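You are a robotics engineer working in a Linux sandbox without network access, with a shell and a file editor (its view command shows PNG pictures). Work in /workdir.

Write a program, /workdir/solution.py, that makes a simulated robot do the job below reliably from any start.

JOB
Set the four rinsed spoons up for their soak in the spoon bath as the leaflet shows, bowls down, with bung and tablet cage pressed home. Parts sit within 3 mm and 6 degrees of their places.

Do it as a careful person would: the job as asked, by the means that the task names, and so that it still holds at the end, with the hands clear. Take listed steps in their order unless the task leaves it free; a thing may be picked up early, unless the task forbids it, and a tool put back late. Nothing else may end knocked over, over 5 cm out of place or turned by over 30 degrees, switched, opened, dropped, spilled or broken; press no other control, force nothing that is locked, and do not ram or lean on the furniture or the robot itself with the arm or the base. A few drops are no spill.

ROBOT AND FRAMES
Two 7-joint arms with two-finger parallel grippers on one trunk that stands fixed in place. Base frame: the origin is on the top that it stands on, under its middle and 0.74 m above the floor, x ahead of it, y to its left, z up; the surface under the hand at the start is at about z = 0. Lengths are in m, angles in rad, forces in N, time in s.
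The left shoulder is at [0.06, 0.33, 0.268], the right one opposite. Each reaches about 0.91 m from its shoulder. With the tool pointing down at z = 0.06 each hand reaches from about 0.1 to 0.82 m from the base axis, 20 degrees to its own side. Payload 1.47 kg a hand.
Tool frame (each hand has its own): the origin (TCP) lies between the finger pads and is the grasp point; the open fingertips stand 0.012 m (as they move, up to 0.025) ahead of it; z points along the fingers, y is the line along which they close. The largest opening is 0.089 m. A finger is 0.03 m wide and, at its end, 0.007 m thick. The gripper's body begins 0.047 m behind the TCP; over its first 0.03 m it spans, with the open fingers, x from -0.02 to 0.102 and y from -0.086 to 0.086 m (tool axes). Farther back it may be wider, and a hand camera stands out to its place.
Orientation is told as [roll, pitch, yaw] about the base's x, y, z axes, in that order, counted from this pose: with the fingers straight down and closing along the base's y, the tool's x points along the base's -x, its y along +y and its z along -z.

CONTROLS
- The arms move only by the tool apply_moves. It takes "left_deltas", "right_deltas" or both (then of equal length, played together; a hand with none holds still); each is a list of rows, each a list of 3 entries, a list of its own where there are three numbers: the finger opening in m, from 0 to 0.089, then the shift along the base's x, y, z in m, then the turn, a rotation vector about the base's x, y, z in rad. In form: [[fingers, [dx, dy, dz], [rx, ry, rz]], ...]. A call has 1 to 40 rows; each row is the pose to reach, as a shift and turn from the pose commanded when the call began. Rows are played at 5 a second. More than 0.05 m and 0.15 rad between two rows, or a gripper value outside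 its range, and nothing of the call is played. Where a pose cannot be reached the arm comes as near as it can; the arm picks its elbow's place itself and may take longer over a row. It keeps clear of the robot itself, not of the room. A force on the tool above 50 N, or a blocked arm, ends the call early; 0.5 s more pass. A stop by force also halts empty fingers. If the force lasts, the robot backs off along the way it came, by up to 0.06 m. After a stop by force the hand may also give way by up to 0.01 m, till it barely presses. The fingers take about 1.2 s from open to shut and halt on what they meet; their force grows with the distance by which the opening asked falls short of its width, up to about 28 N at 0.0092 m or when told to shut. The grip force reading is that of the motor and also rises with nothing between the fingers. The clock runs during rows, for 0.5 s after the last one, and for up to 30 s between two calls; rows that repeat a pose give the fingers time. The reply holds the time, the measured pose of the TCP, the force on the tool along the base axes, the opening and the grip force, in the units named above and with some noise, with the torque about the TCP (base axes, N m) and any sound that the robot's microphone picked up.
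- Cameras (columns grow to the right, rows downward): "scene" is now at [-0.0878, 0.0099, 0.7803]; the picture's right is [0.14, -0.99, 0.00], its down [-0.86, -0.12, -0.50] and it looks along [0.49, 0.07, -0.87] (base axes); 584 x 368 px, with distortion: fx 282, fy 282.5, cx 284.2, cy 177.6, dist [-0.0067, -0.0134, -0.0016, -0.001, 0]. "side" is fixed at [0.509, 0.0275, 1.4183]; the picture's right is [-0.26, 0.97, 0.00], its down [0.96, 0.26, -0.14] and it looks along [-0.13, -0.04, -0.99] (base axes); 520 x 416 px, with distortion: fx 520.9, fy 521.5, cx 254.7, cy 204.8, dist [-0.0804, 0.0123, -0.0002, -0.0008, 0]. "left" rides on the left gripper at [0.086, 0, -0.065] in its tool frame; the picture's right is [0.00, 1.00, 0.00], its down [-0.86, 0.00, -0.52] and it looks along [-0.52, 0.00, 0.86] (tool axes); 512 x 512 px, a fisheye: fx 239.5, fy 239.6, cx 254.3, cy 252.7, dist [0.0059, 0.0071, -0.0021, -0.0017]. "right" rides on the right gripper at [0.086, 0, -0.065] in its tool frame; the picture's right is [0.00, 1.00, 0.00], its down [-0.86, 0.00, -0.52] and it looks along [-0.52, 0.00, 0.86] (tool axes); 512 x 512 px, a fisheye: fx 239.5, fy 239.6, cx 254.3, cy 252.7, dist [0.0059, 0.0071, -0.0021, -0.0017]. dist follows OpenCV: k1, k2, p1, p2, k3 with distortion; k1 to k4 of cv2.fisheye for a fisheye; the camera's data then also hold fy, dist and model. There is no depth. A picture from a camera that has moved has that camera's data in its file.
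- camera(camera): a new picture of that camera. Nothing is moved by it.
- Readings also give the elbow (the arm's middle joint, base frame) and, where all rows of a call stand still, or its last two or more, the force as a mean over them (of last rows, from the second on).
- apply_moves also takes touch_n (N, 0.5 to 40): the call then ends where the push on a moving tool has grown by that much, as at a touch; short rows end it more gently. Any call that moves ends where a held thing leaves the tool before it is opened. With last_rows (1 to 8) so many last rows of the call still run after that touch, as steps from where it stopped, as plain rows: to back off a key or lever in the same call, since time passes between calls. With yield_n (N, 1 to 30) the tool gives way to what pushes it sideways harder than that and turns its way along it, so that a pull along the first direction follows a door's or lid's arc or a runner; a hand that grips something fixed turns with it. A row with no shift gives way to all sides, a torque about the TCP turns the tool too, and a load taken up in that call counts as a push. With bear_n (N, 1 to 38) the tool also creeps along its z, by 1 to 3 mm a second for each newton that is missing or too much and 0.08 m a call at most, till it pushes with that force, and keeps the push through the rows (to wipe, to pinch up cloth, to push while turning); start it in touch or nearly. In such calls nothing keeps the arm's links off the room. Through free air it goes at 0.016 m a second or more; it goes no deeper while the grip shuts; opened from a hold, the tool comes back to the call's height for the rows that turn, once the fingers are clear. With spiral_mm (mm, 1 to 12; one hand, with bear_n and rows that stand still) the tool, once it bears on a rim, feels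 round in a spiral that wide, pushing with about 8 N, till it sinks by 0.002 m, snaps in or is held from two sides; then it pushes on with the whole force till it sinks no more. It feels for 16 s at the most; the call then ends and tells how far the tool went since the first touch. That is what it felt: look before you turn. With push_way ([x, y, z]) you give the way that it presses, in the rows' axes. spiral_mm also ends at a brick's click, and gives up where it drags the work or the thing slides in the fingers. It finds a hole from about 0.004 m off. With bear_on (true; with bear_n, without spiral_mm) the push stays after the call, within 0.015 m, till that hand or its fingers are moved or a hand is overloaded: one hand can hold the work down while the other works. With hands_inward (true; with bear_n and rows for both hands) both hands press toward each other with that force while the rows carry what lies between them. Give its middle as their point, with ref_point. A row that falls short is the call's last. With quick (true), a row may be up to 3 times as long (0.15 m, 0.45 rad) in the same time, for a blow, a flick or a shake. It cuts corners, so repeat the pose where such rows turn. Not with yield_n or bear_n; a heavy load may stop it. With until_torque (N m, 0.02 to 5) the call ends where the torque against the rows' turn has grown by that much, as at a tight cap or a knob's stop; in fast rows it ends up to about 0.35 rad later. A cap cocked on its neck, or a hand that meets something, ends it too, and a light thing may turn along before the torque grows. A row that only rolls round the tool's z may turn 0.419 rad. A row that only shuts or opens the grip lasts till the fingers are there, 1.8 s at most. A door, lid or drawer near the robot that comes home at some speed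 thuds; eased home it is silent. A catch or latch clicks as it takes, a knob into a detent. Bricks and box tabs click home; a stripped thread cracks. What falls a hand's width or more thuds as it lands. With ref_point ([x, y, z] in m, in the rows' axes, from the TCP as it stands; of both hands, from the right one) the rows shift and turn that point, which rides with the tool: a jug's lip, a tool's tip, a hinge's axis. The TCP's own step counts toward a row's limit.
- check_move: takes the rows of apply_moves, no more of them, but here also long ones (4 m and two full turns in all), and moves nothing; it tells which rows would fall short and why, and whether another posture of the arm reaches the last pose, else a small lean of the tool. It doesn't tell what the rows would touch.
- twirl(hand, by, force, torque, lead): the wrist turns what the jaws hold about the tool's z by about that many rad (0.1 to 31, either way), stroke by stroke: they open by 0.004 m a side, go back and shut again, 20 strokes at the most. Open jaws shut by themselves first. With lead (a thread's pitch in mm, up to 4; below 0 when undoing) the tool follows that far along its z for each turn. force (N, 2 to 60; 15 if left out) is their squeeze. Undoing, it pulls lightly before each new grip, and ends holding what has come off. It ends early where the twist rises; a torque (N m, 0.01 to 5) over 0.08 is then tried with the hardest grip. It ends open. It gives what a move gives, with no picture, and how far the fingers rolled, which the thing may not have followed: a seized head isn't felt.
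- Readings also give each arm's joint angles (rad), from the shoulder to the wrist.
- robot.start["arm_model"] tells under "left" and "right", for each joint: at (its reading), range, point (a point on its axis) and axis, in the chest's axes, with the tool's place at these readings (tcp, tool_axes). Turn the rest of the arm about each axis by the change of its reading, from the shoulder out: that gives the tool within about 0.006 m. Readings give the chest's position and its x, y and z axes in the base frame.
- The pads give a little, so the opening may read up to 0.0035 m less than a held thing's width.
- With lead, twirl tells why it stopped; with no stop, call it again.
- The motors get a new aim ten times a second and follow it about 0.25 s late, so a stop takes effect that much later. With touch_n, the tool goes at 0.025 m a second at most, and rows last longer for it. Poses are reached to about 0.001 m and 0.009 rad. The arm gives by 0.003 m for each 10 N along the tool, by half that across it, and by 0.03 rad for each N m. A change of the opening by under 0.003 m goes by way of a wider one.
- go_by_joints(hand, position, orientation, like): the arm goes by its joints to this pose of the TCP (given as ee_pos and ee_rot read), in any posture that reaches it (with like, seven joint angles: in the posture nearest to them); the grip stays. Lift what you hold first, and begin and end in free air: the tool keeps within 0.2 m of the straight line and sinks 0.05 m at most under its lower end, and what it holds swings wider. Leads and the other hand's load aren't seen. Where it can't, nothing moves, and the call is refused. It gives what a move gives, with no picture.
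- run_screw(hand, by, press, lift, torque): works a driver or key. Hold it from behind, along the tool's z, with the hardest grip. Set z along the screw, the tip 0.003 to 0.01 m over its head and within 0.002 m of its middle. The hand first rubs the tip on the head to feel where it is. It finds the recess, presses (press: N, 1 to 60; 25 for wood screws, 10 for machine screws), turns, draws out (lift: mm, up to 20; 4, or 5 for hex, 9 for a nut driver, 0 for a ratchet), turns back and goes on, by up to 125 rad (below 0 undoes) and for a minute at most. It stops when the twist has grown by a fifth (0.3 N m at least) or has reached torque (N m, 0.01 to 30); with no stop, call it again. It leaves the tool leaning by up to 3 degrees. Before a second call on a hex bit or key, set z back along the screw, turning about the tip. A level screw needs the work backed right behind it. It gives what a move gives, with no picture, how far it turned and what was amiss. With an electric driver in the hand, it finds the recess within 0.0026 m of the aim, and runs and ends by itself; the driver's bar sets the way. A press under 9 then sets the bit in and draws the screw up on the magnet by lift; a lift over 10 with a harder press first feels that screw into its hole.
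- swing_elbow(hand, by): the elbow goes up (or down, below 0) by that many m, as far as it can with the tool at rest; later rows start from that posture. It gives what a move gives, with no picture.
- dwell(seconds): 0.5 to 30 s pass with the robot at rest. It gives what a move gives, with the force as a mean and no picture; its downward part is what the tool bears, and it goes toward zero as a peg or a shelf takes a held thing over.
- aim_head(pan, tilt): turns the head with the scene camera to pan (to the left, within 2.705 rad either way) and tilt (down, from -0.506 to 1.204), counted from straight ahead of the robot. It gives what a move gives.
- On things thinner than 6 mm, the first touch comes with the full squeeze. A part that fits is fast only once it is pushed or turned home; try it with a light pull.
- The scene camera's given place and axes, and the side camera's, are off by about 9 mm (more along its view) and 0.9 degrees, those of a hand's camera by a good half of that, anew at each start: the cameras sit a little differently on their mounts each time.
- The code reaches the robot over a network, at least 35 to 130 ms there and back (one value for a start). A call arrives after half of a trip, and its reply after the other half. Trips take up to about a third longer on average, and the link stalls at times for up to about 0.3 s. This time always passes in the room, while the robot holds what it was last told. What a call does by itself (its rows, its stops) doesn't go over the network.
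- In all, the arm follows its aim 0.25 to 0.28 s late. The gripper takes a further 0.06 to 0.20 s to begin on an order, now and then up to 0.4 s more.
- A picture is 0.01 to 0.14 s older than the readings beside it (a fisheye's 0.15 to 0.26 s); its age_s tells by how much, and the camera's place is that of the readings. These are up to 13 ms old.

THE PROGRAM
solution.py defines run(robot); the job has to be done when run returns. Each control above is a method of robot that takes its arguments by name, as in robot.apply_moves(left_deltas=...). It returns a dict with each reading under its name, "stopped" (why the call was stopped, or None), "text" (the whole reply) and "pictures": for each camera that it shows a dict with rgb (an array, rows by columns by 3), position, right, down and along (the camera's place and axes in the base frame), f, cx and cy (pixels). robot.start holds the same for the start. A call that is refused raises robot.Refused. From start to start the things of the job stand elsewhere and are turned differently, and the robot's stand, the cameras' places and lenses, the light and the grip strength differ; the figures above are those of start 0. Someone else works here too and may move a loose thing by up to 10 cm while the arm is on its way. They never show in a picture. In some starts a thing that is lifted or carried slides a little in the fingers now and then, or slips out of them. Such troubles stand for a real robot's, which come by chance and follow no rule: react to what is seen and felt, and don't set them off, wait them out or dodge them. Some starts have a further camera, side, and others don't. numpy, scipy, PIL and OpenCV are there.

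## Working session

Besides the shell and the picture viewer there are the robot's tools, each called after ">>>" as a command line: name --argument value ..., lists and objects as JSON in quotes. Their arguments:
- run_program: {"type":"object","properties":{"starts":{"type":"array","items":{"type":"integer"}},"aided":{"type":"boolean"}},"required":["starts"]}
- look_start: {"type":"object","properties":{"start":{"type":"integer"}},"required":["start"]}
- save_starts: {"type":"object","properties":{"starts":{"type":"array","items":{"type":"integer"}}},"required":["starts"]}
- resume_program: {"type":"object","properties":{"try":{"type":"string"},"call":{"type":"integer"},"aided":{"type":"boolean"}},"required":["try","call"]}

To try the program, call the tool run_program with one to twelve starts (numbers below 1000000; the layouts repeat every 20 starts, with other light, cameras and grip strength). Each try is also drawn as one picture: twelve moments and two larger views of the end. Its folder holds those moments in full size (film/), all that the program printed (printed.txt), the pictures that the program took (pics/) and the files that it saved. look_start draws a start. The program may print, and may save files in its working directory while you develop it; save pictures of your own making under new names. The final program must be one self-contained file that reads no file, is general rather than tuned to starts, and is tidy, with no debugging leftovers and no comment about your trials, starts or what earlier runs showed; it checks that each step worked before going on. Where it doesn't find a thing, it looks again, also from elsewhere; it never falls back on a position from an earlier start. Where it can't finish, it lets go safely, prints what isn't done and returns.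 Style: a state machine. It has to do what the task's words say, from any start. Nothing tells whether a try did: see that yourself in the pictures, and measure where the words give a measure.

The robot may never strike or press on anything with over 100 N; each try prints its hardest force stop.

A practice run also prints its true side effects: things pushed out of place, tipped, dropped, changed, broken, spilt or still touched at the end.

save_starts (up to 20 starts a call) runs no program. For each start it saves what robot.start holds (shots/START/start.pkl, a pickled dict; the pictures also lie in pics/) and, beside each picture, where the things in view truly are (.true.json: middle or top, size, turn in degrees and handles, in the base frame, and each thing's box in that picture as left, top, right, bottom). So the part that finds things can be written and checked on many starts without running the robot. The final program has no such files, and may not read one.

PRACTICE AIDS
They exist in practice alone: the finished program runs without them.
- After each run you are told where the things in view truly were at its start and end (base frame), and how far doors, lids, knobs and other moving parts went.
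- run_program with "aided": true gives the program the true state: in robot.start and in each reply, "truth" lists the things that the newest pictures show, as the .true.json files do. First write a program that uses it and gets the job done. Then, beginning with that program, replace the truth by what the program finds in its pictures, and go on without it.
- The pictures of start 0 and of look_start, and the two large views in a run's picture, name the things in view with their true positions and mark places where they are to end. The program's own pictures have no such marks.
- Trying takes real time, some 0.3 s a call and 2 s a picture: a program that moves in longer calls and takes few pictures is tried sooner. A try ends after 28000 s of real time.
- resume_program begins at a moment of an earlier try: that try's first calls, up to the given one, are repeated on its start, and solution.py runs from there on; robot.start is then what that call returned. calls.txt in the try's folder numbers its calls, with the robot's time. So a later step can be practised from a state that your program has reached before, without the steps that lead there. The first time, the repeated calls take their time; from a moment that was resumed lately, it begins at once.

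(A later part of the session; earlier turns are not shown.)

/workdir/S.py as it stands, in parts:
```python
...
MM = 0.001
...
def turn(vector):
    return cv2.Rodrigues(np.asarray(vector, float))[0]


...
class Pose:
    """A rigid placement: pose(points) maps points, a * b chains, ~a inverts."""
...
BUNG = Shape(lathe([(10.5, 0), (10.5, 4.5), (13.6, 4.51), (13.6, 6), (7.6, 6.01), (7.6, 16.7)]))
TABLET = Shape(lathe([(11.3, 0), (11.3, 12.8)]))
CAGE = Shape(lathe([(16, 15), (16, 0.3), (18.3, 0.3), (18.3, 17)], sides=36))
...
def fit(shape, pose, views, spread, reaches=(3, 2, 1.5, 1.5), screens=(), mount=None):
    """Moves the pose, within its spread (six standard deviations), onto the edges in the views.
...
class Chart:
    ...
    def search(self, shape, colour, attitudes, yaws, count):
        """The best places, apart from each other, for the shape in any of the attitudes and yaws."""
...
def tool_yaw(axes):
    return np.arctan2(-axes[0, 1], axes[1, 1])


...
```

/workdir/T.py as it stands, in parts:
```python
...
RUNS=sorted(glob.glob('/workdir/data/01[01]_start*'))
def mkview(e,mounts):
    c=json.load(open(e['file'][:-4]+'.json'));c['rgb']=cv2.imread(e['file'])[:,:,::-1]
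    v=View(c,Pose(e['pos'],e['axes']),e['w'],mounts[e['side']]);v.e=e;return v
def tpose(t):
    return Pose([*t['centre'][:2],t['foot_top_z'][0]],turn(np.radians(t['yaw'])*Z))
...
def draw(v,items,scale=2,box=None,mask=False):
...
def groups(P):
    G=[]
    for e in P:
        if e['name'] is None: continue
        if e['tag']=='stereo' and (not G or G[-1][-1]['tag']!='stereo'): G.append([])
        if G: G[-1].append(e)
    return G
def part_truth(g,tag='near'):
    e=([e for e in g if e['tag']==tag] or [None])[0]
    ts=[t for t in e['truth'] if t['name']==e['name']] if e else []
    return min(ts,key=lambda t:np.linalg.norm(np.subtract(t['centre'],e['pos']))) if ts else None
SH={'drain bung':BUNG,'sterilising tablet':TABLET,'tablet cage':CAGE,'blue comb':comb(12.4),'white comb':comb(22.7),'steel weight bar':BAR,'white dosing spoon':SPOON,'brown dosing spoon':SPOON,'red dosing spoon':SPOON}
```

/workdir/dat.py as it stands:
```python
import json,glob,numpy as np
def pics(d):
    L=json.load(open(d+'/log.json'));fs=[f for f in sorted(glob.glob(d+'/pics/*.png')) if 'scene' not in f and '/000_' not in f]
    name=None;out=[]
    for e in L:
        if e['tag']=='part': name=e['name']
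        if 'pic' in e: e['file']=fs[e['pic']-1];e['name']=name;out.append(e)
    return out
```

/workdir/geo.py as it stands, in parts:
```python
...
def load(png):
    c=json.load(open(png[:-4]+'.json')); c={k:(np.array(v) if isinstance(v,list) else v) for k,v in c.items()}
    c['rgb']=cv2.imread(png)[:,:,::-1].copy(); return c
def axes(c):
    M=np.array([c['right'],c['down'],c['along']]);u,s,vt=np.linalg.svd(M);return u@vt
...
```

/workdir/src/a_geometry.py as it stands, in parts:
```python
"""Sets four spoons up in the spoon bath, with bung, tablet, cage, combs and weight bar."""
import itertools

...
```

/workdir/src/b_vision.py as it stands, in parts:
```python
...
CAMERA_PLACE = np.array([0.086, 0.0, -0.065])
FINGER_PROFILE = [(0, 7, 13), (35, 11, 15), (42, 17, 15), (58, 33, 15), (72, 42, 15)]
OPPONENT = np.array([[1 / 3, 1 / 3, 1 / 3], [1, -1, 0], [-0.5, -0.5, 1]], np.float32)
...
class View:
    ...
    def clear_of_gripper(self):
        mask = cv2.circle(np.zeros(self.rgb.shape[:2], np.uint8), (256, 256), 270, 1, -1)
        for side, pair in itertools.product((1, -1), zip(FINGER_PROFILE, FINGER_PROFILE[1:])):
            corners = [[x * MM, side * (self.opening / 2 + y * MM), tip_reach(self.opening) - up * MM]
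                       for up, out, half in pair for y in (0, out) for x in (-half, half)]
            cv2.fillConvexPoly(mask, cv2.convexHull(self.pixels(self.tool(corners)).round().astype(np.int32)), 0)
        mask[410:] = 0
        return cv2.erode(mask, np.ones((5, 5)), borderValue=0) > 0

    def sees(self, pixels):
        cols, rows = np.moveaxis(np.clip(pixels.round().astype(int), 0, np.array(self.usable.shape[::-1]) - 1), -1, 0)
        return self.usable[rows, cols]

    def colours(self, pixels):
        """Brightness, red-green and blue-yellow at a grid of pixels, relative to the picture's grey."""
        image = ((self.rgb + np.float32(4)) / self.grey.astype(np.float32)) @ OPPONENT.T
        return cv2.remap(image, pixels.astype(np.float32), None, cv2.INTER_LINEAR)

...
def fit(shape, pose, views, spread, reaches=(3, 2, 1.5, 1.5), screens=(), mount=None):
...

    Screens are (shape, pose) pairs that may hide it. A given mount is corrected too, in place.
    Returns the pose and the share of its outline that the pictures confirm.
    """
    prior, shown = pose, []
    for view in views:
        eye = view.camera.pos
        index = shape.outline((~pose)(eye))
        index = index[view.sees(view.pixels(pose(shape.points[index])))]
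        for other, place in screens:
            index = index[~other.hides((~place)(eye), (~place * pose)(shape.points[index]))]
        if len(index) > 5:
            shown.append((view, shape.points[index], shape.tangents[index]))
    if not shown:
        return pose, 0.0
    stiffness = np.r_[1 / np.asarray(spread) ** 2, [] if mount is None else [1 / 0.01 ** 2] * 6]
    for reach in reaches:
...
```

```bash
cd /workdir && cp runs/014_start10/log.json data/check2.json && python3 - <<'E'
import json,re,collections,numpy as np
L=json.load(open('data/check2.json'))
def code(e):
    t=e['r']['text']
    if not t: return '      .      '
    if 'every row' in t: k='OK'
    else:
        k=('A' if 'other arm' in t else 'B' if 'body' in t else 'J')+('p' if 'another posture' in t else 'l' if 'it does' in t else 'x')
    rows=re.search(r'short: row ([\d, ]+)',t);sh=re.search(r'short by ([\d.]+)',t)
    return '%s%-2s %3s %4.1f'%(k,rows.group(1).replace(', ','').strip() if rows else '',int(float(sh.group(1))*1000) if sh else '',e['c'])
for i in range(0,len(L),112):
    print(L[i]['side'],[L[i+p]['pitch'] for p in range(7)])
    for y in range(16): print('  yaw %5.2f'%L[i+7*y]['yaw'],' | '.join(code(L[i+7*y+p]) for p in range(7)))
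E
```

```text
left [0.5, -0.55, -0.7, -0.85, -1.0, -1.15, -1.3]
  yaw  0.00 Bx2   84  5.7 |       .       |       .       |       .       |       .       |       .       |       .      
  yaw  0.39 Bx12  12 99.0 | Bx12  16 99.0 | Bx2   94  5.5 | Bx2   83  0.8 | Bx2   76  0.6 | Bx12 113  0.3 | Bx12 134  0.1
  yaw  0.79 Bx12  62 99.0 | Bx2   62  4.4 | Bx2   50  0.8 | Bx12  44  0.5 | Bx12  69  0.3 | Bx12  83  0.1 | Bx12  92  0.1
  yaw  1.18       .       | Bx2   40  2.0 | Bx2   35  0.5 | Bx12   9  0.3 | Bx12  20  0.1 | Bx12  28  0.1 | Bx12  38  0.0
  yaw  1.57       .       | Bp2   18  0.7 | Bl2   20  0.4 | Bl2   19  0.1 | Bl2   17  0.0 | Bl2   16  0.0 | Bx2   14  0.0
  yaw  1.96       .       | OK        0.6 | OK        0.3 | Bl2   12  0.1 | Bl2   12  0.0 | Bl2   11  0.0 | Bl2   11  0.0
  yaw  2.36       .       | Bx2   34  0.6 | Bx2   30  0.4 | Bx2   27  0.1 | Bx2   23  0.0 | Bx2   22  0.0 | Bx2   21  0.0
  yaw  2.75       .       | Bx2   50  1.4 | Bx2   46  0.5 | Bx2   40  0.3 | Bx2   37  0.0 | Bx2   31  0.0 | Bx2   29  0.0
  yaw  3.14       .       | Bx2   75  3.9 | Bx2   62  0.7 | Bx2   58  0.5 | Bx2   55  0.2 | Bx2   50  0.1 | Bx2   44  0.1
  yaw  3.53       .       | Bx2  100 99.0 | Bx2   99  3.4 | Bx2   98  0.7 | Bx2   91  0.5 | Bx2   83  0.3 | Bx2   78  0.1
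  yaw  3.93 Bx2   66 99.0 | Bx12  34 99.0 | Bx12  26 99.0 | Bx12  23  3.9 | Bx12  28  0.8 | Bx12  27  0.5 | Bx12  25  0.3
  yaw  4.32 Bx2   65  4.2 | Bx12  76 99.0 | Bx12  70 99.0 | Bx12  67 99.0 | Bx12  58  6.3 | Bx12  62  0.8 | Bx12  71  0.5
  yaw  4.71 Bx2   66  2.6 |       .       |       .       |       .       |       .       |       .       |       .      
  yaw  5.11 Bl2   62 99.0 |       .       |       .       |       .       |       .       |       .       |       .      
  yaw  5.50 Bx2   67  2.3 |       .       |       .       |       .       |       .       |       .       |       .      
  yaw  5.89 Bx12  11  3.9 |       .       |       .       |       .       |       .       |       .       |       .      
right [0.5, -0.55, -0.7, -0.85, -1.0, -1.15, -1.3]
  yaw  0.00 Bx12  99  0.2 |       .       |       .       |       .       |       .       |       .       |       .      
  yaw  0.39 Bx12  79  0.1 | Bx12 152  0.5 | Bx12 161  0.8 | Bx12 165  1.0 | Bx12 231  1.1 | Bx12 173  1.2 | Jx12 283  1.3
  yaw  0.79 Ax12 124  0.3 | Bx12  93  0.5 | Bx12  97  0.8 | Bx12 107  1.0 | Bx12 110  3.3 | Bx12 117  3.6 | Bx12 232  3.6
  yaw  1.18       .       | Bx12  44  0.9 | Bx12  37  1.4 | Bx12  45  2.0 | Bx12  38  6.3 | Bx12  58  3.2 | Bx12  63  3.7
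  yaw  1.57       .       | Bp2    6  1.8 | Bp2   19  1.9 | Bl2   19  1.9 | Bl2   19  1.9 | Bl2   15  1.9 | Bx2   14  1.9
  yaw  1.96       .       | OK        0.4 | OK        0.6 | OK        0.9 | Bl2   12  5.2 | Bl2   11  5.5 | Bl2   11  5.6
  yaw  2.36       .       | Bx2   33  0.6 | Bx2   29  0.8 | Bx2   25  1.1 | Bx2   23  1.2 | Bx2   22  2.6 | Bx2   21 99.0
  yaw  2.75       .       | Bx2   51  0.4 | Bx2   44  0.6 | Bx2   39  0.8 | Bx2   35  1.0 | Bx2   31  1.1 | Bx2   30  1.2
  yaw  3.14       .       | Bx2   78  0.3 | Bx2   66  0.4 | Bx2   58  0.4 | Bx2   50  0.5 | Bx2   47  0.6 | Bx2   44  0.7
  yaw  3.53       .       | Ax12  34  0.1 | Bx2  100  0.2 | Jx12  18  0.2 | Jx12  44  0.8 | Jx12  67 99.0 | Jx12  88 99.0
  yaw  3.93 Ax12  59  0.4 | Ax12  80  0.1 | Jx12  50  0.9 | Jx12  80 99.0 | Jx12 107 99.0 | Jx12 131 99.0 | Jx12 153 99.0
  yaw  4.32 Ax12  58  0.2 | Ax12 145  0.4 | Ax12 144 99.0 | Jx12 115 99.0 | Jx12 143 99.0 | Jx12 170 99.0 | Jx12 193 99.0
  yaw  4.71 Ax12  59  0.0 |       .       |       .       |       .       |       .       |       .       |       .      
  yaw  5.11 Al12  60  0.3 |       .       |       .       |       .       |       .       |       .       |       .      
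  yaw  5.50 Ax12  66  0.5 |       .       |       .       |       .       |       .       |       .       |       .      
  yaw  5.89 Ax12  78  0.4 |       .       |       .       |       .       |       .       |       .       |       .      
```

```bash
cd /workdir && cat > t_hand.py <<'E'
from T import *
CAL=pickle.load(open('cal.pkl','rb'));R={};ims=[]
def cen(t): return np.array(t['centre'])
def in_hand(sh,held,v,rnd):
    sp=[.003,.0003,.003,.002,.03,.002]
    def one(dx,dz,reaches):
        return fit(sh,v.tool*(held+[dx,0,dz]),[v],sp,reaches)
    F=[(one(dx*MM,dz*MM,(6,4,3,2)),np.hypot(dx,dz)) for dx in range(-12,13,4) for dz in (0,4,8)]
    F.sort(key=lambda f:-f[0][1])
    return F
for d in RUNS:
    P=pics(d);M,B=CAL[d]
    for g in groups(P):
        t=part_truth(g);n=g[0]['name'];G=[e for e in g if e['tag']=='gripped']
        if t is None or not G or G[0]['w']<.003: continue
        tool=Pose(G[0]['pos'],G[0]['axes']);p0=tpose(t);rnd=SH[n] in(BUNG,TABLET,CAGE)
        if rnd: p0=Pose(p0.pos,turn(tool_yaw(tool.axes)*Z))
        held=~tool*p0;held.pos[1]=0;c0=(~tool)(cen(t));cl=(~p0)(cen(t))
        for e in g:
            if e['tag'] in('above',) and e['w']>.003:
                u=[u for u in e['truth'] if u['name']==n]
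                if not u: continue
                v=mkview(e,M);u=min(u,key=lambda u:np.linalg.norm(cen(u)-v.tool.pos));t0=time.time()
                F=in_hand(SH[n],held,v,rnd);(p,q),_=F[0]
                err=((~v.tool)(p(cl))-(~v.tool)(cen(u)))*1000;slide=((~v.tool)(cen(u))-c0)*1000
                rival=max([f[0][1] for f in F if np.linalg.norm(f[0][0].pos-p.pos)>.002]+[0])
                R.setdefault(n[:10],[]).append(np.r_[err,np.degrees(np.arcsin(p.axes[2,0])),q,rival,time.time()-t0])
                if np.abs(err).max()>1.8 or np.abs(slide).max()>2.5: print(d[-4:],n[:12],'slide',slide.round(1),'tilt',u['tilt'],'err',R[n[:10]][-1])
                if d.endswith('t4') and 'brown' not in n: ims.append(draw(v,[(SH[n],p)],2,(250,900)))
for n,r in R.items(): print(n,len(r),np.median(r,0),np.std(r,0)[:4],np.min(r,0)[4].round(2))
cv2.imwrite('pics/a.png',np.hstack(ims))
E
python3 t_hand.py
```

```text
art2 drain bung slide [ 0.2 -1.  -0.4] tilt 1 err [ 9.89  0.12 11.08  0.58  0.12  0.05  0.47]
art2 sterilising  slide [-1.2  1.1 -0. ] tilt 0 err [-13.12  -0.46   2.42  -0.53   0.05   0.02   0.49]
art2 blue comb slide [-0.5 -0.3  4.2] tilt 0 err [ 0.08  1.41  0.68 -0.04  0.7   0.64  0.53]
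art2 brown dosing slide [ 4.9 -0.7 -1.2] tilt 179 err [ 1.2   1.28 -0.15 -0.78  0.69  0.66  0.48]
art2 red dosing s slide [-7.8  0.4 -0.6] tilt 180 err [-0.88 -0.72  0.28  1.96  0.67  0.62  0.5 ]
art2 steel weight slide [-0.1 -0.4 -0. ] tilt 1 err [ 9.22  1.17  3.41 -4.84  0.48  0.45  0.51]
rt10 drain bung slide [-0.4 -0.6 -0.7] tilt 0 err [12.71  0.23  8.2   0.16  0.12  0.1   0.44]
rt10 sterilising  slide [-45.5 352.9  26.9] tilt 0 err [  58.17 -353.19  -22.6     1.41    0.14    0.14    0.48]
rt10 white dosing slide [ 0.8  0.3 -1.1] tilt 180 err [ 0.24  0.61 -2.17 -0.22  0.65  0.64  0.47]
rt10 steel weight slide [0.3 0.  0.1] tilt 0 err [ 7.22  1.19  1.52 -3.45  0.5   0.49  0.46]
rt14 drain bung slide [-0.1 -0.4 -0.7] tilt 1 err [10.21  0.23 11.11  0.21  0.15  0.12  0.44]
rt14 sterilising  slide [-0.   0.1  0.2] tilt 1 err [10.68 -0.06  6.82 -0.02  0.19  0.19  0.42]
rt14 tablet cage slide [0.4 0.4 0.6] tilt 0 err [-1.98 -0.23  0.4  -0.86  0.35  0.17  0.42]
rt14 blue comb slide [-0.2 -0.4 -0.4] tilt 0 err [ 1.82  0.38  0.8  -0.39  0.44  0.43  0.46]
rt14 white dosing slide [-0.1 -0.3  0. ] tilt 180 err [-0.36  0.47 -1.87  0.34  0.67  0.62  0.45]
rt14 brown dosing slide [ 0.2  0.1 -0.1] tilt 179 err [-1.29  0.13  1.9   0.63  0.59  0.58  0.46]
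rt14 steel weight slide [ 0.1  0.8 -0.4] tilt 0 err [ 5.45  0.25 -1.56  1.37  0.4   0.39  0.52]
rt17 sterilising  slide [-0.1  0.6  0.3] tilt 0 err [-12.44  -0.49   2.35  -0.56   0.05   0.03   0.46]
rt17 red dosing s slide [-0.5 -0.2 -0.7] tilt 180 err [-1.44  0.    2.32  2.08  0.62  0.61  0.49]
art4 drain bung slide [-0.2  0.2 -0.6] tilt 1 err [ 7.72 -0.52 10.73  0.15  0.1   0.08  0.45]
art4 sterilising  slide [-1.   0.8  0.9] tilt 0 err [-3.8   0.29  3.76 -1.01  0.05  0.    0.36]
art4 brown dosing slide [-0.7  0.6 -0.2] tilt 180 err [-0.68  0.52  1.8   2.37  0.64  0.62  0.39]
art4 red dosing s slide [-0.7  0.9 -0.7] tilt 180 err [-1.13  0.5   2.49  2.99  0.63  0.63  0.39]
art5 drain bung slide [ 0.1  0.5 -0.7] tilt 0 err [13.11 -0.49  5.53 -0.08  0.28  0.25  0.34]
art5 sterilising  slide [ 0.2  1.  -1. ] tilt 0 err [11.32 -0.41  9.58 -0.52  0.12  0.09  0.35]
art6 drain bung slide [ 0.3 -0.2 -0.7] tilt 0 err [10.72 -0.07  7.91 -0.09  0.22  0.2   0.36]
art6 sterilising  slide [-0.9  1.   0.6] tilt 0 err [-5.45 -0.26  2.74 -0.14  0.08  0.02  0.36]
art6 tablet cage slide [-0.6  0.4  7.3] tilt 0 err [0.41 0.03 0.98 1.27 0.36 0.29 0.37]
art6 blue comb slide [-128.  -132.3   51.5] tilt 0 err [130.12 132.82 -42.18  -1.01   0.05   0.05   0.37]
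art6 brown dosing slide [-11.4   0.1  -0.9] tilt 180 err [-1.08  0.29  0.7   1.2   0.66  0.27  0.38]
art6 steel weight slide [-0.2 -0.   4.3] tilt 1 err [10.56  0.01 -5.5  -0.69  0.51  0.48  0.39]
art7 drain bung slide [-0.2  0.8 -0.4] tilt 0 err [12.46 -0.63  5.13 -0.26  0.19  0.15  0.37]
art7 sterilising  slide [-0.3  0.3  0.2] tilt 0 err [ 9.11  0.16  1.3  -0.03  0.07  0.05  0.38]
art7 white dosing slide [-3.3 -0.1  1.5] tilt 178 err [-0.76 -0.21 -1.65 -1.14  0.6   0.37  0.4 ]
art7 brown dosing slide [-4.7  0.3 -0.1] tilt 180 err [-0.34 -0.13  0.24 -0.54  0.6   0.3   0.38]
drain bung 7 [10.72 -0.07  8.2   0.15  0.15  0.12  0.44] [1.78 0.35 2.36 0.25] 0.1
sterilisin 8 [ 2.65 -0.33  2.58 -0.33  0.08  0.04  0.4 ] [ 21.53 116.75   9.21   0.67] 0.05
tablet cag 6 [-0.45  0.02  0.86  0.74  0.34  0.19  0.43] [0.91 0.41 0.83 1.18] 0.23
blue comb 8 [ 0.22  0.07  0.63 -0.28  0.64  0.56  0.43] [42.94 43.94 14.21  0.57] 0.05
white comb 7 [-0.11 -0.3   0.53 -0.15  0.52  0.48  0.45] [0.95 0.9  0.43 0.38] 0.39
white dosi 8 [-0.57  0.27 -1.1   0.12  0.63  0.62  0.43] [0.55 0.46 1.06 1.31] 0.49
brown dosi 14 [-0.73  0.38  0.51  0.4   0.6   0.58  0.4 ] [0.72 0.45 0.79 1.03] 0.56
red dosing 8 [-1.01  0.43  0.46  1.61  0.63  0.61  0.42] [0.61 0.51 1.47 0.95] 0.58
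steel weig 7 [ 5.45  0.01  0.71 -0.72  0.48  0.45  0.46] [4.19 0.78 2.64 2.49] 0.33
```

View /workdir/pics/a.png

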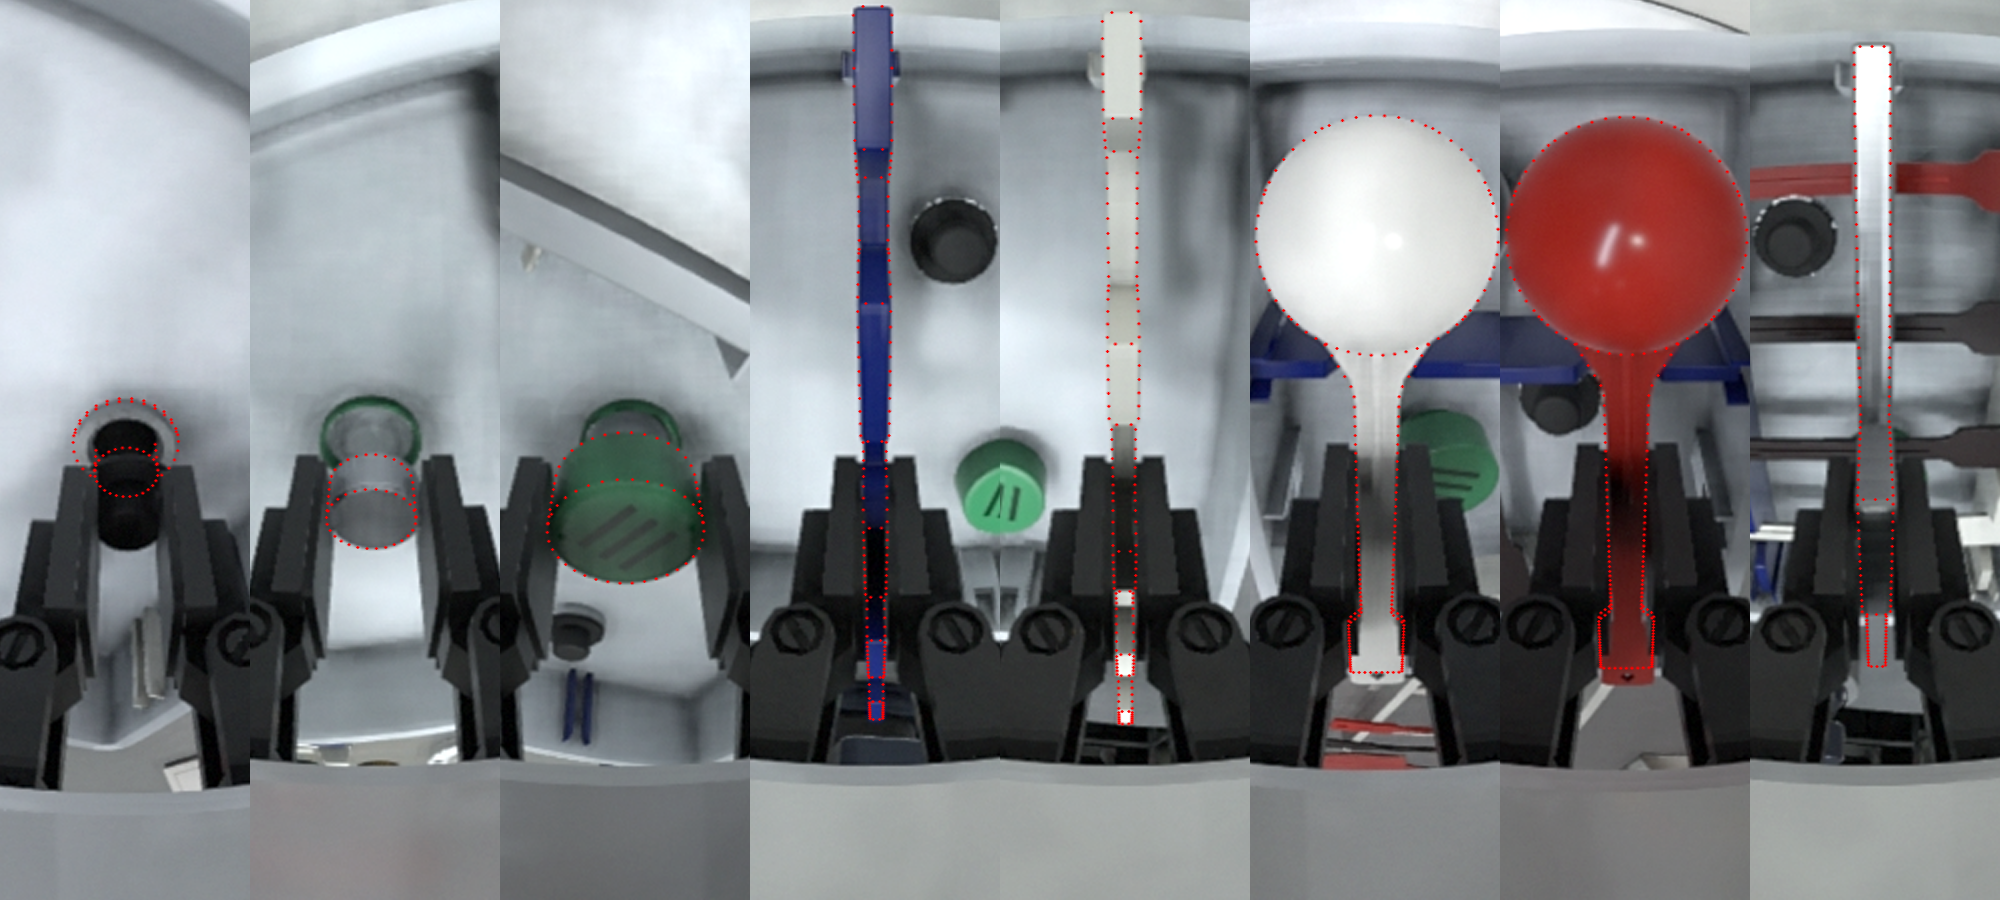

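```bash
cd /workdir && python3 - <<'E'
s=open('src/b_vision.py').read()
s=s.replace('''    def colours(self, pixels):''','''    def shows(self, points):
        """Which points are in the picture and not behind the gripper."""
        pixels = self.pixels(points)
        between_fingers = np.abs((~self.tool)(points)[:, 1]) < self.opening / 2 + MM
        return self.sees(pixels) | (between_fingers & (pixels[:, 1] > 3) & (pixels[:, 1] < BODY_ROW))

    def from_tool(self):
        """The same view with the tool's frame for the base frame."""
        view = copy.copy(self)
        view.nominal, view.tool = ~self.tool * self.nominal, Pose()
        return view

    def colours(self, pixels):''')
s=s.replace("mask[410:] = 0","mask[BODY_ROW:] = 0").replace("FINGER_PROFILE = ","BODY_ROW = 410\nFINGER_PROFILE = ")
s=s.replace("index = index[view.sees(view.pixels(pose(shape.points[index])))]","index = index[view.shows(pose(shape.points[index]))]")
open('src/b_vision.py','w').write(s)
s=open('src/a_geometry.py').read()
s=s.replace("import itertools","import copy\nimport itertools")
open('src/a_geometry.py','w').write(s)
E
cat > t_hand.py <<'E'
from T import *
CAL=pickle.load(open('cal.pkl','rb'));R={};ims=[]
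def cen(t): return np.array(t['centre'])
def in_hand(sh,held,V):
    sp=[.003,.0003,.003,.002,.01,.002]
    F=[fit(sh,held+[dx*MM,0,dz*MM],V,sp,(5,3,2,1.5)) for dx in range(-12,13,3) for dz in (0,3.5,7)]
    F.sort(key=lambda f:-f[1])
    return F
for d in RUNS:
    P=pics(d);M,B=CAL[d]
    for g in groups(P):
        t=part_truth(g);n=g[0]['name'];G=[e for e in g if e['tag']=='gripped']
        if t is None or not G or G[0]['w']<.003 or not any(k in n for k in sys.argv[1:]): continue
        tool=Pose(G[0]['pos'],G[0]['axes']);p0=tpose(t);rnd=SH[n] in(BUNG,TABLET,CAGE)
        if rnd: p0=Pose(p0.pos,turn(tool_yaw(tool.axes)*Z))
        held=~tool*p0;held.pos[1]=0;c0=(~tool)(cen(t));cl=(~p0)(cen(t))
        E=[e for e in g if e['tag'] in('swing','above') and e['w']>.003]
        if len(E)<2: continue
        V=[mkview(e,M) for e in E];U=[[u for u in e['truth'] if u['name']==n] for e in E]
        if not all(U): continue
        U=[(~v.tool)(cen(min(u,key=lambda u:np.linalg.norm(cen(u)-v.tool.pos)))) for u,v in zip(U,V)];t0=time.time()
        if np.linalg.norm(U[1]-c0)>.03: continue
        V=[v.from_tool() for v in V]
        F=in_hand(SH[n],held,V);p,q=F[0]
        err=(p(cl)-U[1])*1000;slide=(U[1]-c0)*1000
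        rival=max([f[1] for f in F if np.linalg.norm(f[0].pos-p.pos)>.002]+[0])
        R.setdefault(n[:10],[]).append(np.r_[err,np.degrees(np.arcsin(p.axes[2,0])),q,rival,time.time()-t0])
        if np.abs(err).max()>1.8 or np.abs(slide).max()>2.5: print(d[-4:],n[:12],'slide',slide.round(1),((U[1]-U[0])*1000).round(1),'err',R[n[:10]][-1])
        if len(sys.argv)==2: ims.append(np.vstack([draw(v,[(SH[n],p)],3,(250,400 if rnd else 900)) for v in V[:2 if rnd else 1]]))
for n,r in R.items(): print(n,len(r),np.median(r,0),np.std(r,0)[:4],np.min(r,0)[4].round(2))
if ims: cv2.imwrite('pics/a.png',np.hstack(ims))
E
python3 t_hand.py bung tablet comb spoon bar; python3 t_hand.py bung >/dev/null
```

```text
art2 drain bung slide [ 0.2 -1.  -0.4] [-0.4 -0.1  0.2] err [-4.5   0.11  2.73  0.01  0.34  0.33  1.27]
art2 blue comb slide [-0.5 -0.3  4.2] [ 0.4 -0.4 -0.4] err [ 0.15  1.46  1.22 -0.07  0.65  0.62  1.21]
art2 brown dosing slide [ 4.9 -0.7 -1.2] [-0.8 -0.  -0.3] err [0.87 1.22 3.14 2.65 0.51 0.51 1.17]
art2 red dosing s slide [-7.8  0.4 -0.6] [0.5 0.  0.4] err [-0.95 -0.79  0.07 -1.68  0.63  0.25  1.25]
art2 steel weight slide [-0.1 -0.4 -0. ] [ 0.3 -0.1 -0. ] err [ 3.16  0.98 -1.72  0.28  0.44  0.42  1.23]
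rt10 drain bung slide [-0.4 -0.6 -0.7] [-0.1 -0.6 -0.2] err [-1.56 -0.1   1.95 -0.08  0.42  0.26  1.22]
rt10 blue comb slide [ 0.1  0.2 -0.3] [0.5 0.5 0. ] err [-3.85  0.77  2.82  0.48  0.48  0.47  1.29]
rt10 steel weight slide [0.3 0.  0.1] [ 0.2 -0.1  0.7] err [6.79 0.93 9.99 0.07 0.42 0.42 1.32]
rt14 drain bung slide [-0.1 -0.4 -0.7] [-0.1 -0.4 -0.3] err [-2.5   0.15  2.93 -0.08  0.45  0.33  1.17]
rt14 sterilising  slide [-0.   0.1  0.2] [0.1 0.2 0. ] err [-3.82  0.08  3.22 -0.47  0.42  0.4   1.07]
rt14 tablet cage slide [0.4 0.4 0.6] [0.7 0.4 0.2] err [-1.88 -0.13  0.47  0.03  0.52  0.23  1.05]
rt14 blue comb slide [-0.2 -0.4 -0.4] [-0.3 -0.2 -0.2] err [0.84 0.12 1.93 0.57 0.38 0.35 1.23]
rt14 white dosing slide [-0.1 -0.3  0. ] [0.2 0.3 0.8] err [-0.4   0.68 -1.91 -0.56  0.64  0.43  1.13]
rt14 steel weight slide [ 0.1  0.8 -0.4] [-0.3  0.4  0.1] err [ 6.07 -0.2  -2.04 -0.09  0.34  0.33  1.19]
rt17 sterilising  slide [-0.1  0.6  0.3] [ 0.2  0.1 -0. ] err [-4.   -0.62  3.7   0.06  0.37  0.36  1.03]
rt17 tablet cage slide [ 0.5 -0.1  0.7] [0.2 0.1 0.7] err [-1.84 -0.74  1.04 -0.3   0.48  0.22  0.82]
rt17 white dosing slide [-0.1  0.1 -0.2] [-0.3 -0.1  0. ] err [-0.94 -0.22 -2.01 -0.28  0.5   0.37  1.11]
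rt17 steel weight slide [0.7 0.7 0.2] [0.6 0.7 0.7] err [ 5.51  0.48 -2.11 -0.02  0.44  0.43  1.17]
art4 drain bung slide [-0.2  0.2 -0.6] [ 0.5  0.7 -0.4] err [-3.8  -0.12  2.85  0.03  0.38  0.32  1.04]
art4 white dosing slide [-0.1 -0.4 -0.1] [-0.  -0.3  0.4] err [-1.18  1.21 -1.85 -0.38  0.55  0.4   1.11]
art4 steel weight slide [-0.1  0.6 -0.1] [ 0.4  0.5 -0.1] err [ 3.67 -0.5  -2.15  0.32  0.41  0.4   1.11]
art6 drain bung slide [ 0.3 -0.2 -0.7] [ 0.6 -0.3 -0.1] err [-3.71  0.47  2.82 -0.25  0.28  0.24  1.05]
art6 sterilising  slide [-0.9  1.   0.6] [ 0.6  0.4 -0.2] err [-5.    0.16  2.33  0.01  0.42  0.38  1.04]
art6 tablet cage slide [-0.6  0.4  7.3] [-0.2 -0.2  0.3] err [ 0.9  -0.1   0.68 -0.48  0.4   0.22  1.05]
art6 white comb slide [ 0.  -0.3  0.4] [ 0.2  0.3 -0.2] err [ 5.12  1.45  7.32 -0.9   0.37  0.37  1.2 ]
art6 white dosing slide [-0.4  0.1 -0.3] [ 0.3 -0.2  0.1] err [-0.81  0.4  -2.14  0.47  0.5   0.32  1.1 ]
art6 brown dosing slide [-11.4   0.1  -0.9] [-0.1 -0.7 -0.7] err [-0.93  0.68 -0.31 -0.05  0.56  0.3   1.12]
art6 steel weight slide [-0.2 -0.   4.3] [-0.1  0.3 -0. ] err [10.65  0.06 -5.42  0.51  0.53  0.5   1.11]
art7 drain bung slide [-0.2  0.8 -0.4] [0.6 0.3 0.4] err [-1.5  -0.75  2.76  0.27  0.48  0.29  1.05]
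art7 sterilising  slide [-0.3  0.3  0.2] [-0.1 -0.8 -0.4] err [-7.91  0.14  5.87  0.12  0.28  0.27  1.03]
art7 white dosing slide [-3.3 -0.1  1.5] [-0.3  0.2  0.4] err [-0.71 -0.43 -1.59  1.09  0.4   0.27  1.15]
art7 brown dosing slide [-4.7  0.3 -0.1] [-0.2  0.4  0.5] err [-0.68 -0.39  1.54 -0.25  0.38  0.37  1.15]
art7 steel weight slide [-0.7  0.8 -0.8] [-0.8  0.6 -0.5] err [ 6.91 -1.88 -5.37 -0.12  0.51  0.5   1.18]
drain bung 7 [-2.5   0.11  2.76 -0.08  0.38  0.29  1.05] [1.67 0.37 0.45 0.15] 0.21
sterilisin 7 [-3.82  0.14  2.33  0.12  0.39  0.35  1.04] [2.8  0.32 1.7  0.25] 0.21
tablet cag 6 [-0.58  0.01  0.69 -0.38  0.42  0.23  1.05] [1.06 0.59 0.61 0.29] 0.34
blue comb 7 [ 0.15 -0.3   1.    0.28  0.5   0.47  1.21] [1.45 0.87 0.81 0.26] 0.38
white comb 7 [-0.22 -0.22  0.7  -0.04  0.47  0.4   1.22] [1.99 1.08 2.39 0.46] 0.26
white dosi 8 [-0.56  0.13 -1.77 -0.33  0.5   0.38  1.14] [0.48 0.58 0.6  0.64] 0.4
brown dosi 14 [-0.58  0.42 -0.08  0.05  0.51  0.37  1.12] [0.63 0.5  1.17 0.8 ] 0.38
red dosing 8 [-0.9   0.38 -0.9  -0.22  0.56  0.38  1.14] [0.67 0.59 0.76 0.63] 0.41
steel weig 7 [ 6.07  0.06 -2.11  0.07  0.44  0.42  1.18] [2.29 0.92 4.83 0.22] 0.34
```

View /workdir/pics/a.png

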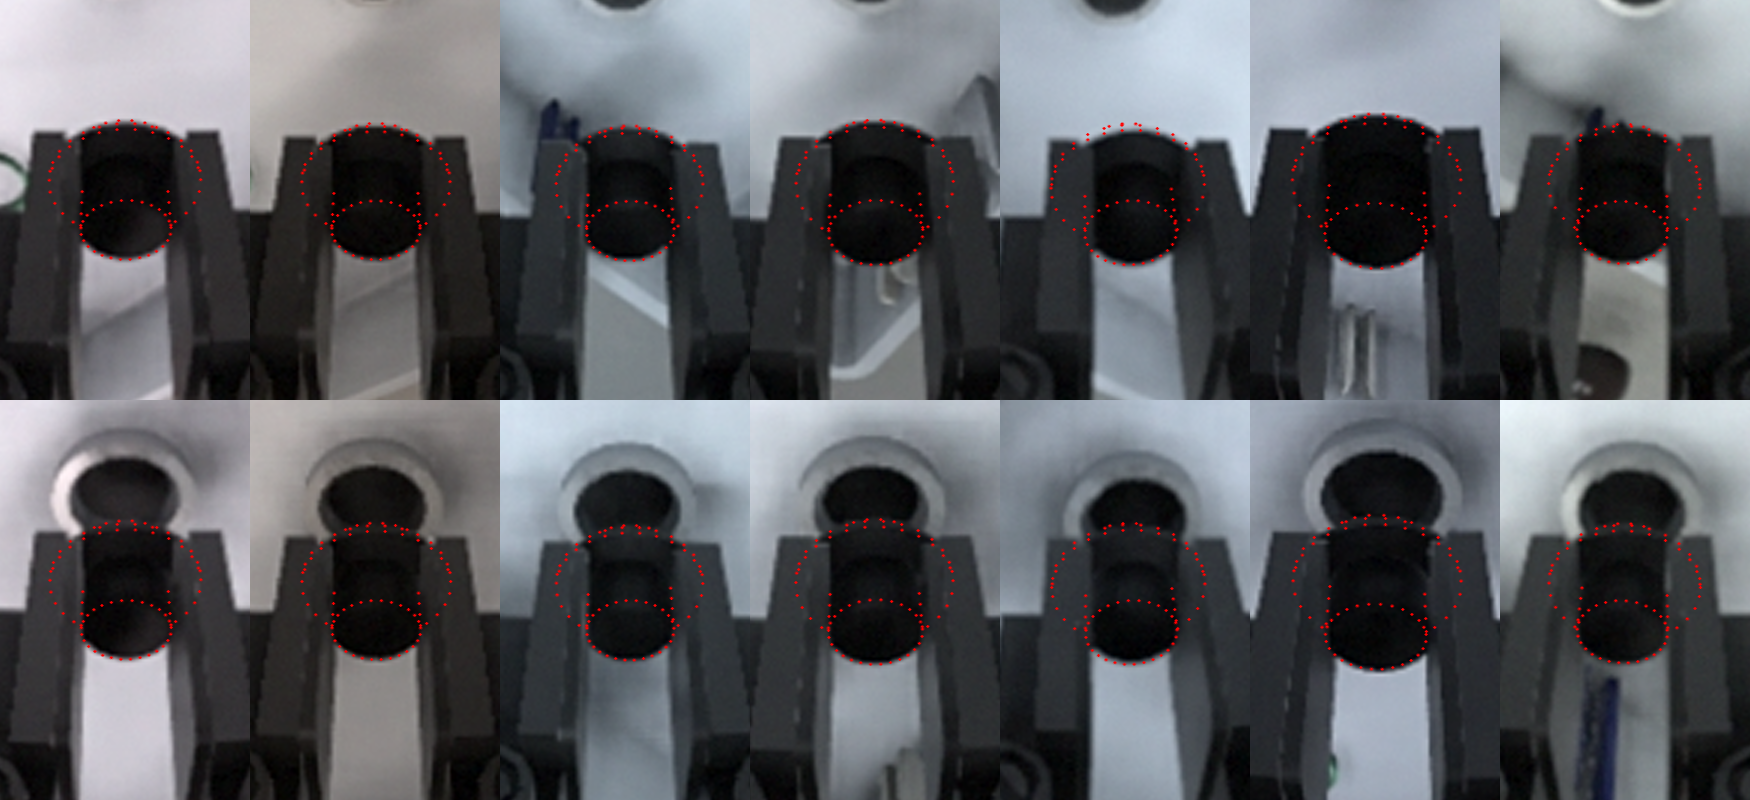

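```bash
cd /workdir && sed -i 's/(250,400 if rnd else 900)) for v in V\[:2 if rnd else 1\]\]))/(250,400) if rnd else (130,1500)) for v in V]) if rnd else np.hstack([draw(v,[(SH[n],k)],3,(130,1500))[:1200] for v,k in zip(V,(held,p))]))/' t_hand.py && python3 t_hand.py bar
```

```text
art2 steel weight slide [-0.1 -0.4 -0. ] [ 0.3 -0.1 -0. ] err [ 3.16  0.98 -1.72  0.28  0.44  0.42  1.11]
rt10 steel weight slide [0.3 0.  0.1] [ 0.2 -0.1  0.7] err [6.79 0.93 9.99 0.07 0.42 0.42 0.89]
rt14 steel weight slide [ 0.1  0.8 -0.4] [-0.3  0.4  0.1] err [ 6.07 -0.2  -2.04 -0.09  0.34  0.33  0.95]
rt17 steel weight slide [0.7 0.7 0.2] [0.6 0.7 0.7] err [ 5.51  0.48 -2.11 -0.02  0.44  0.43  0.88]
art4 steel weight slide [-0.1  0.6 -0.1] [ 0.4  0.5 -0.1] err [ 3.67 -0.5  -2.15  0.32  0.41  0.4   0.88]
art6 steel weight slide [-0.2 -0.   4.3] [-0.1  0.3 -0. ] err [10.65  0.06 -5.42  0.51  0.53  0.5   0.95]
art7 steel weight slide [-0.7  0.8 -0.8] [-0.8  0.6 -0.5] err [ 6.91 -1.88 -5.37 -0.12  0.51  0.5   0.98]
steel weig 7 [ 6.07  0.06 -2.11  0.07  0.44  0.42  0.95] [2.29 0.92 4.83 0.22] 0.34
```

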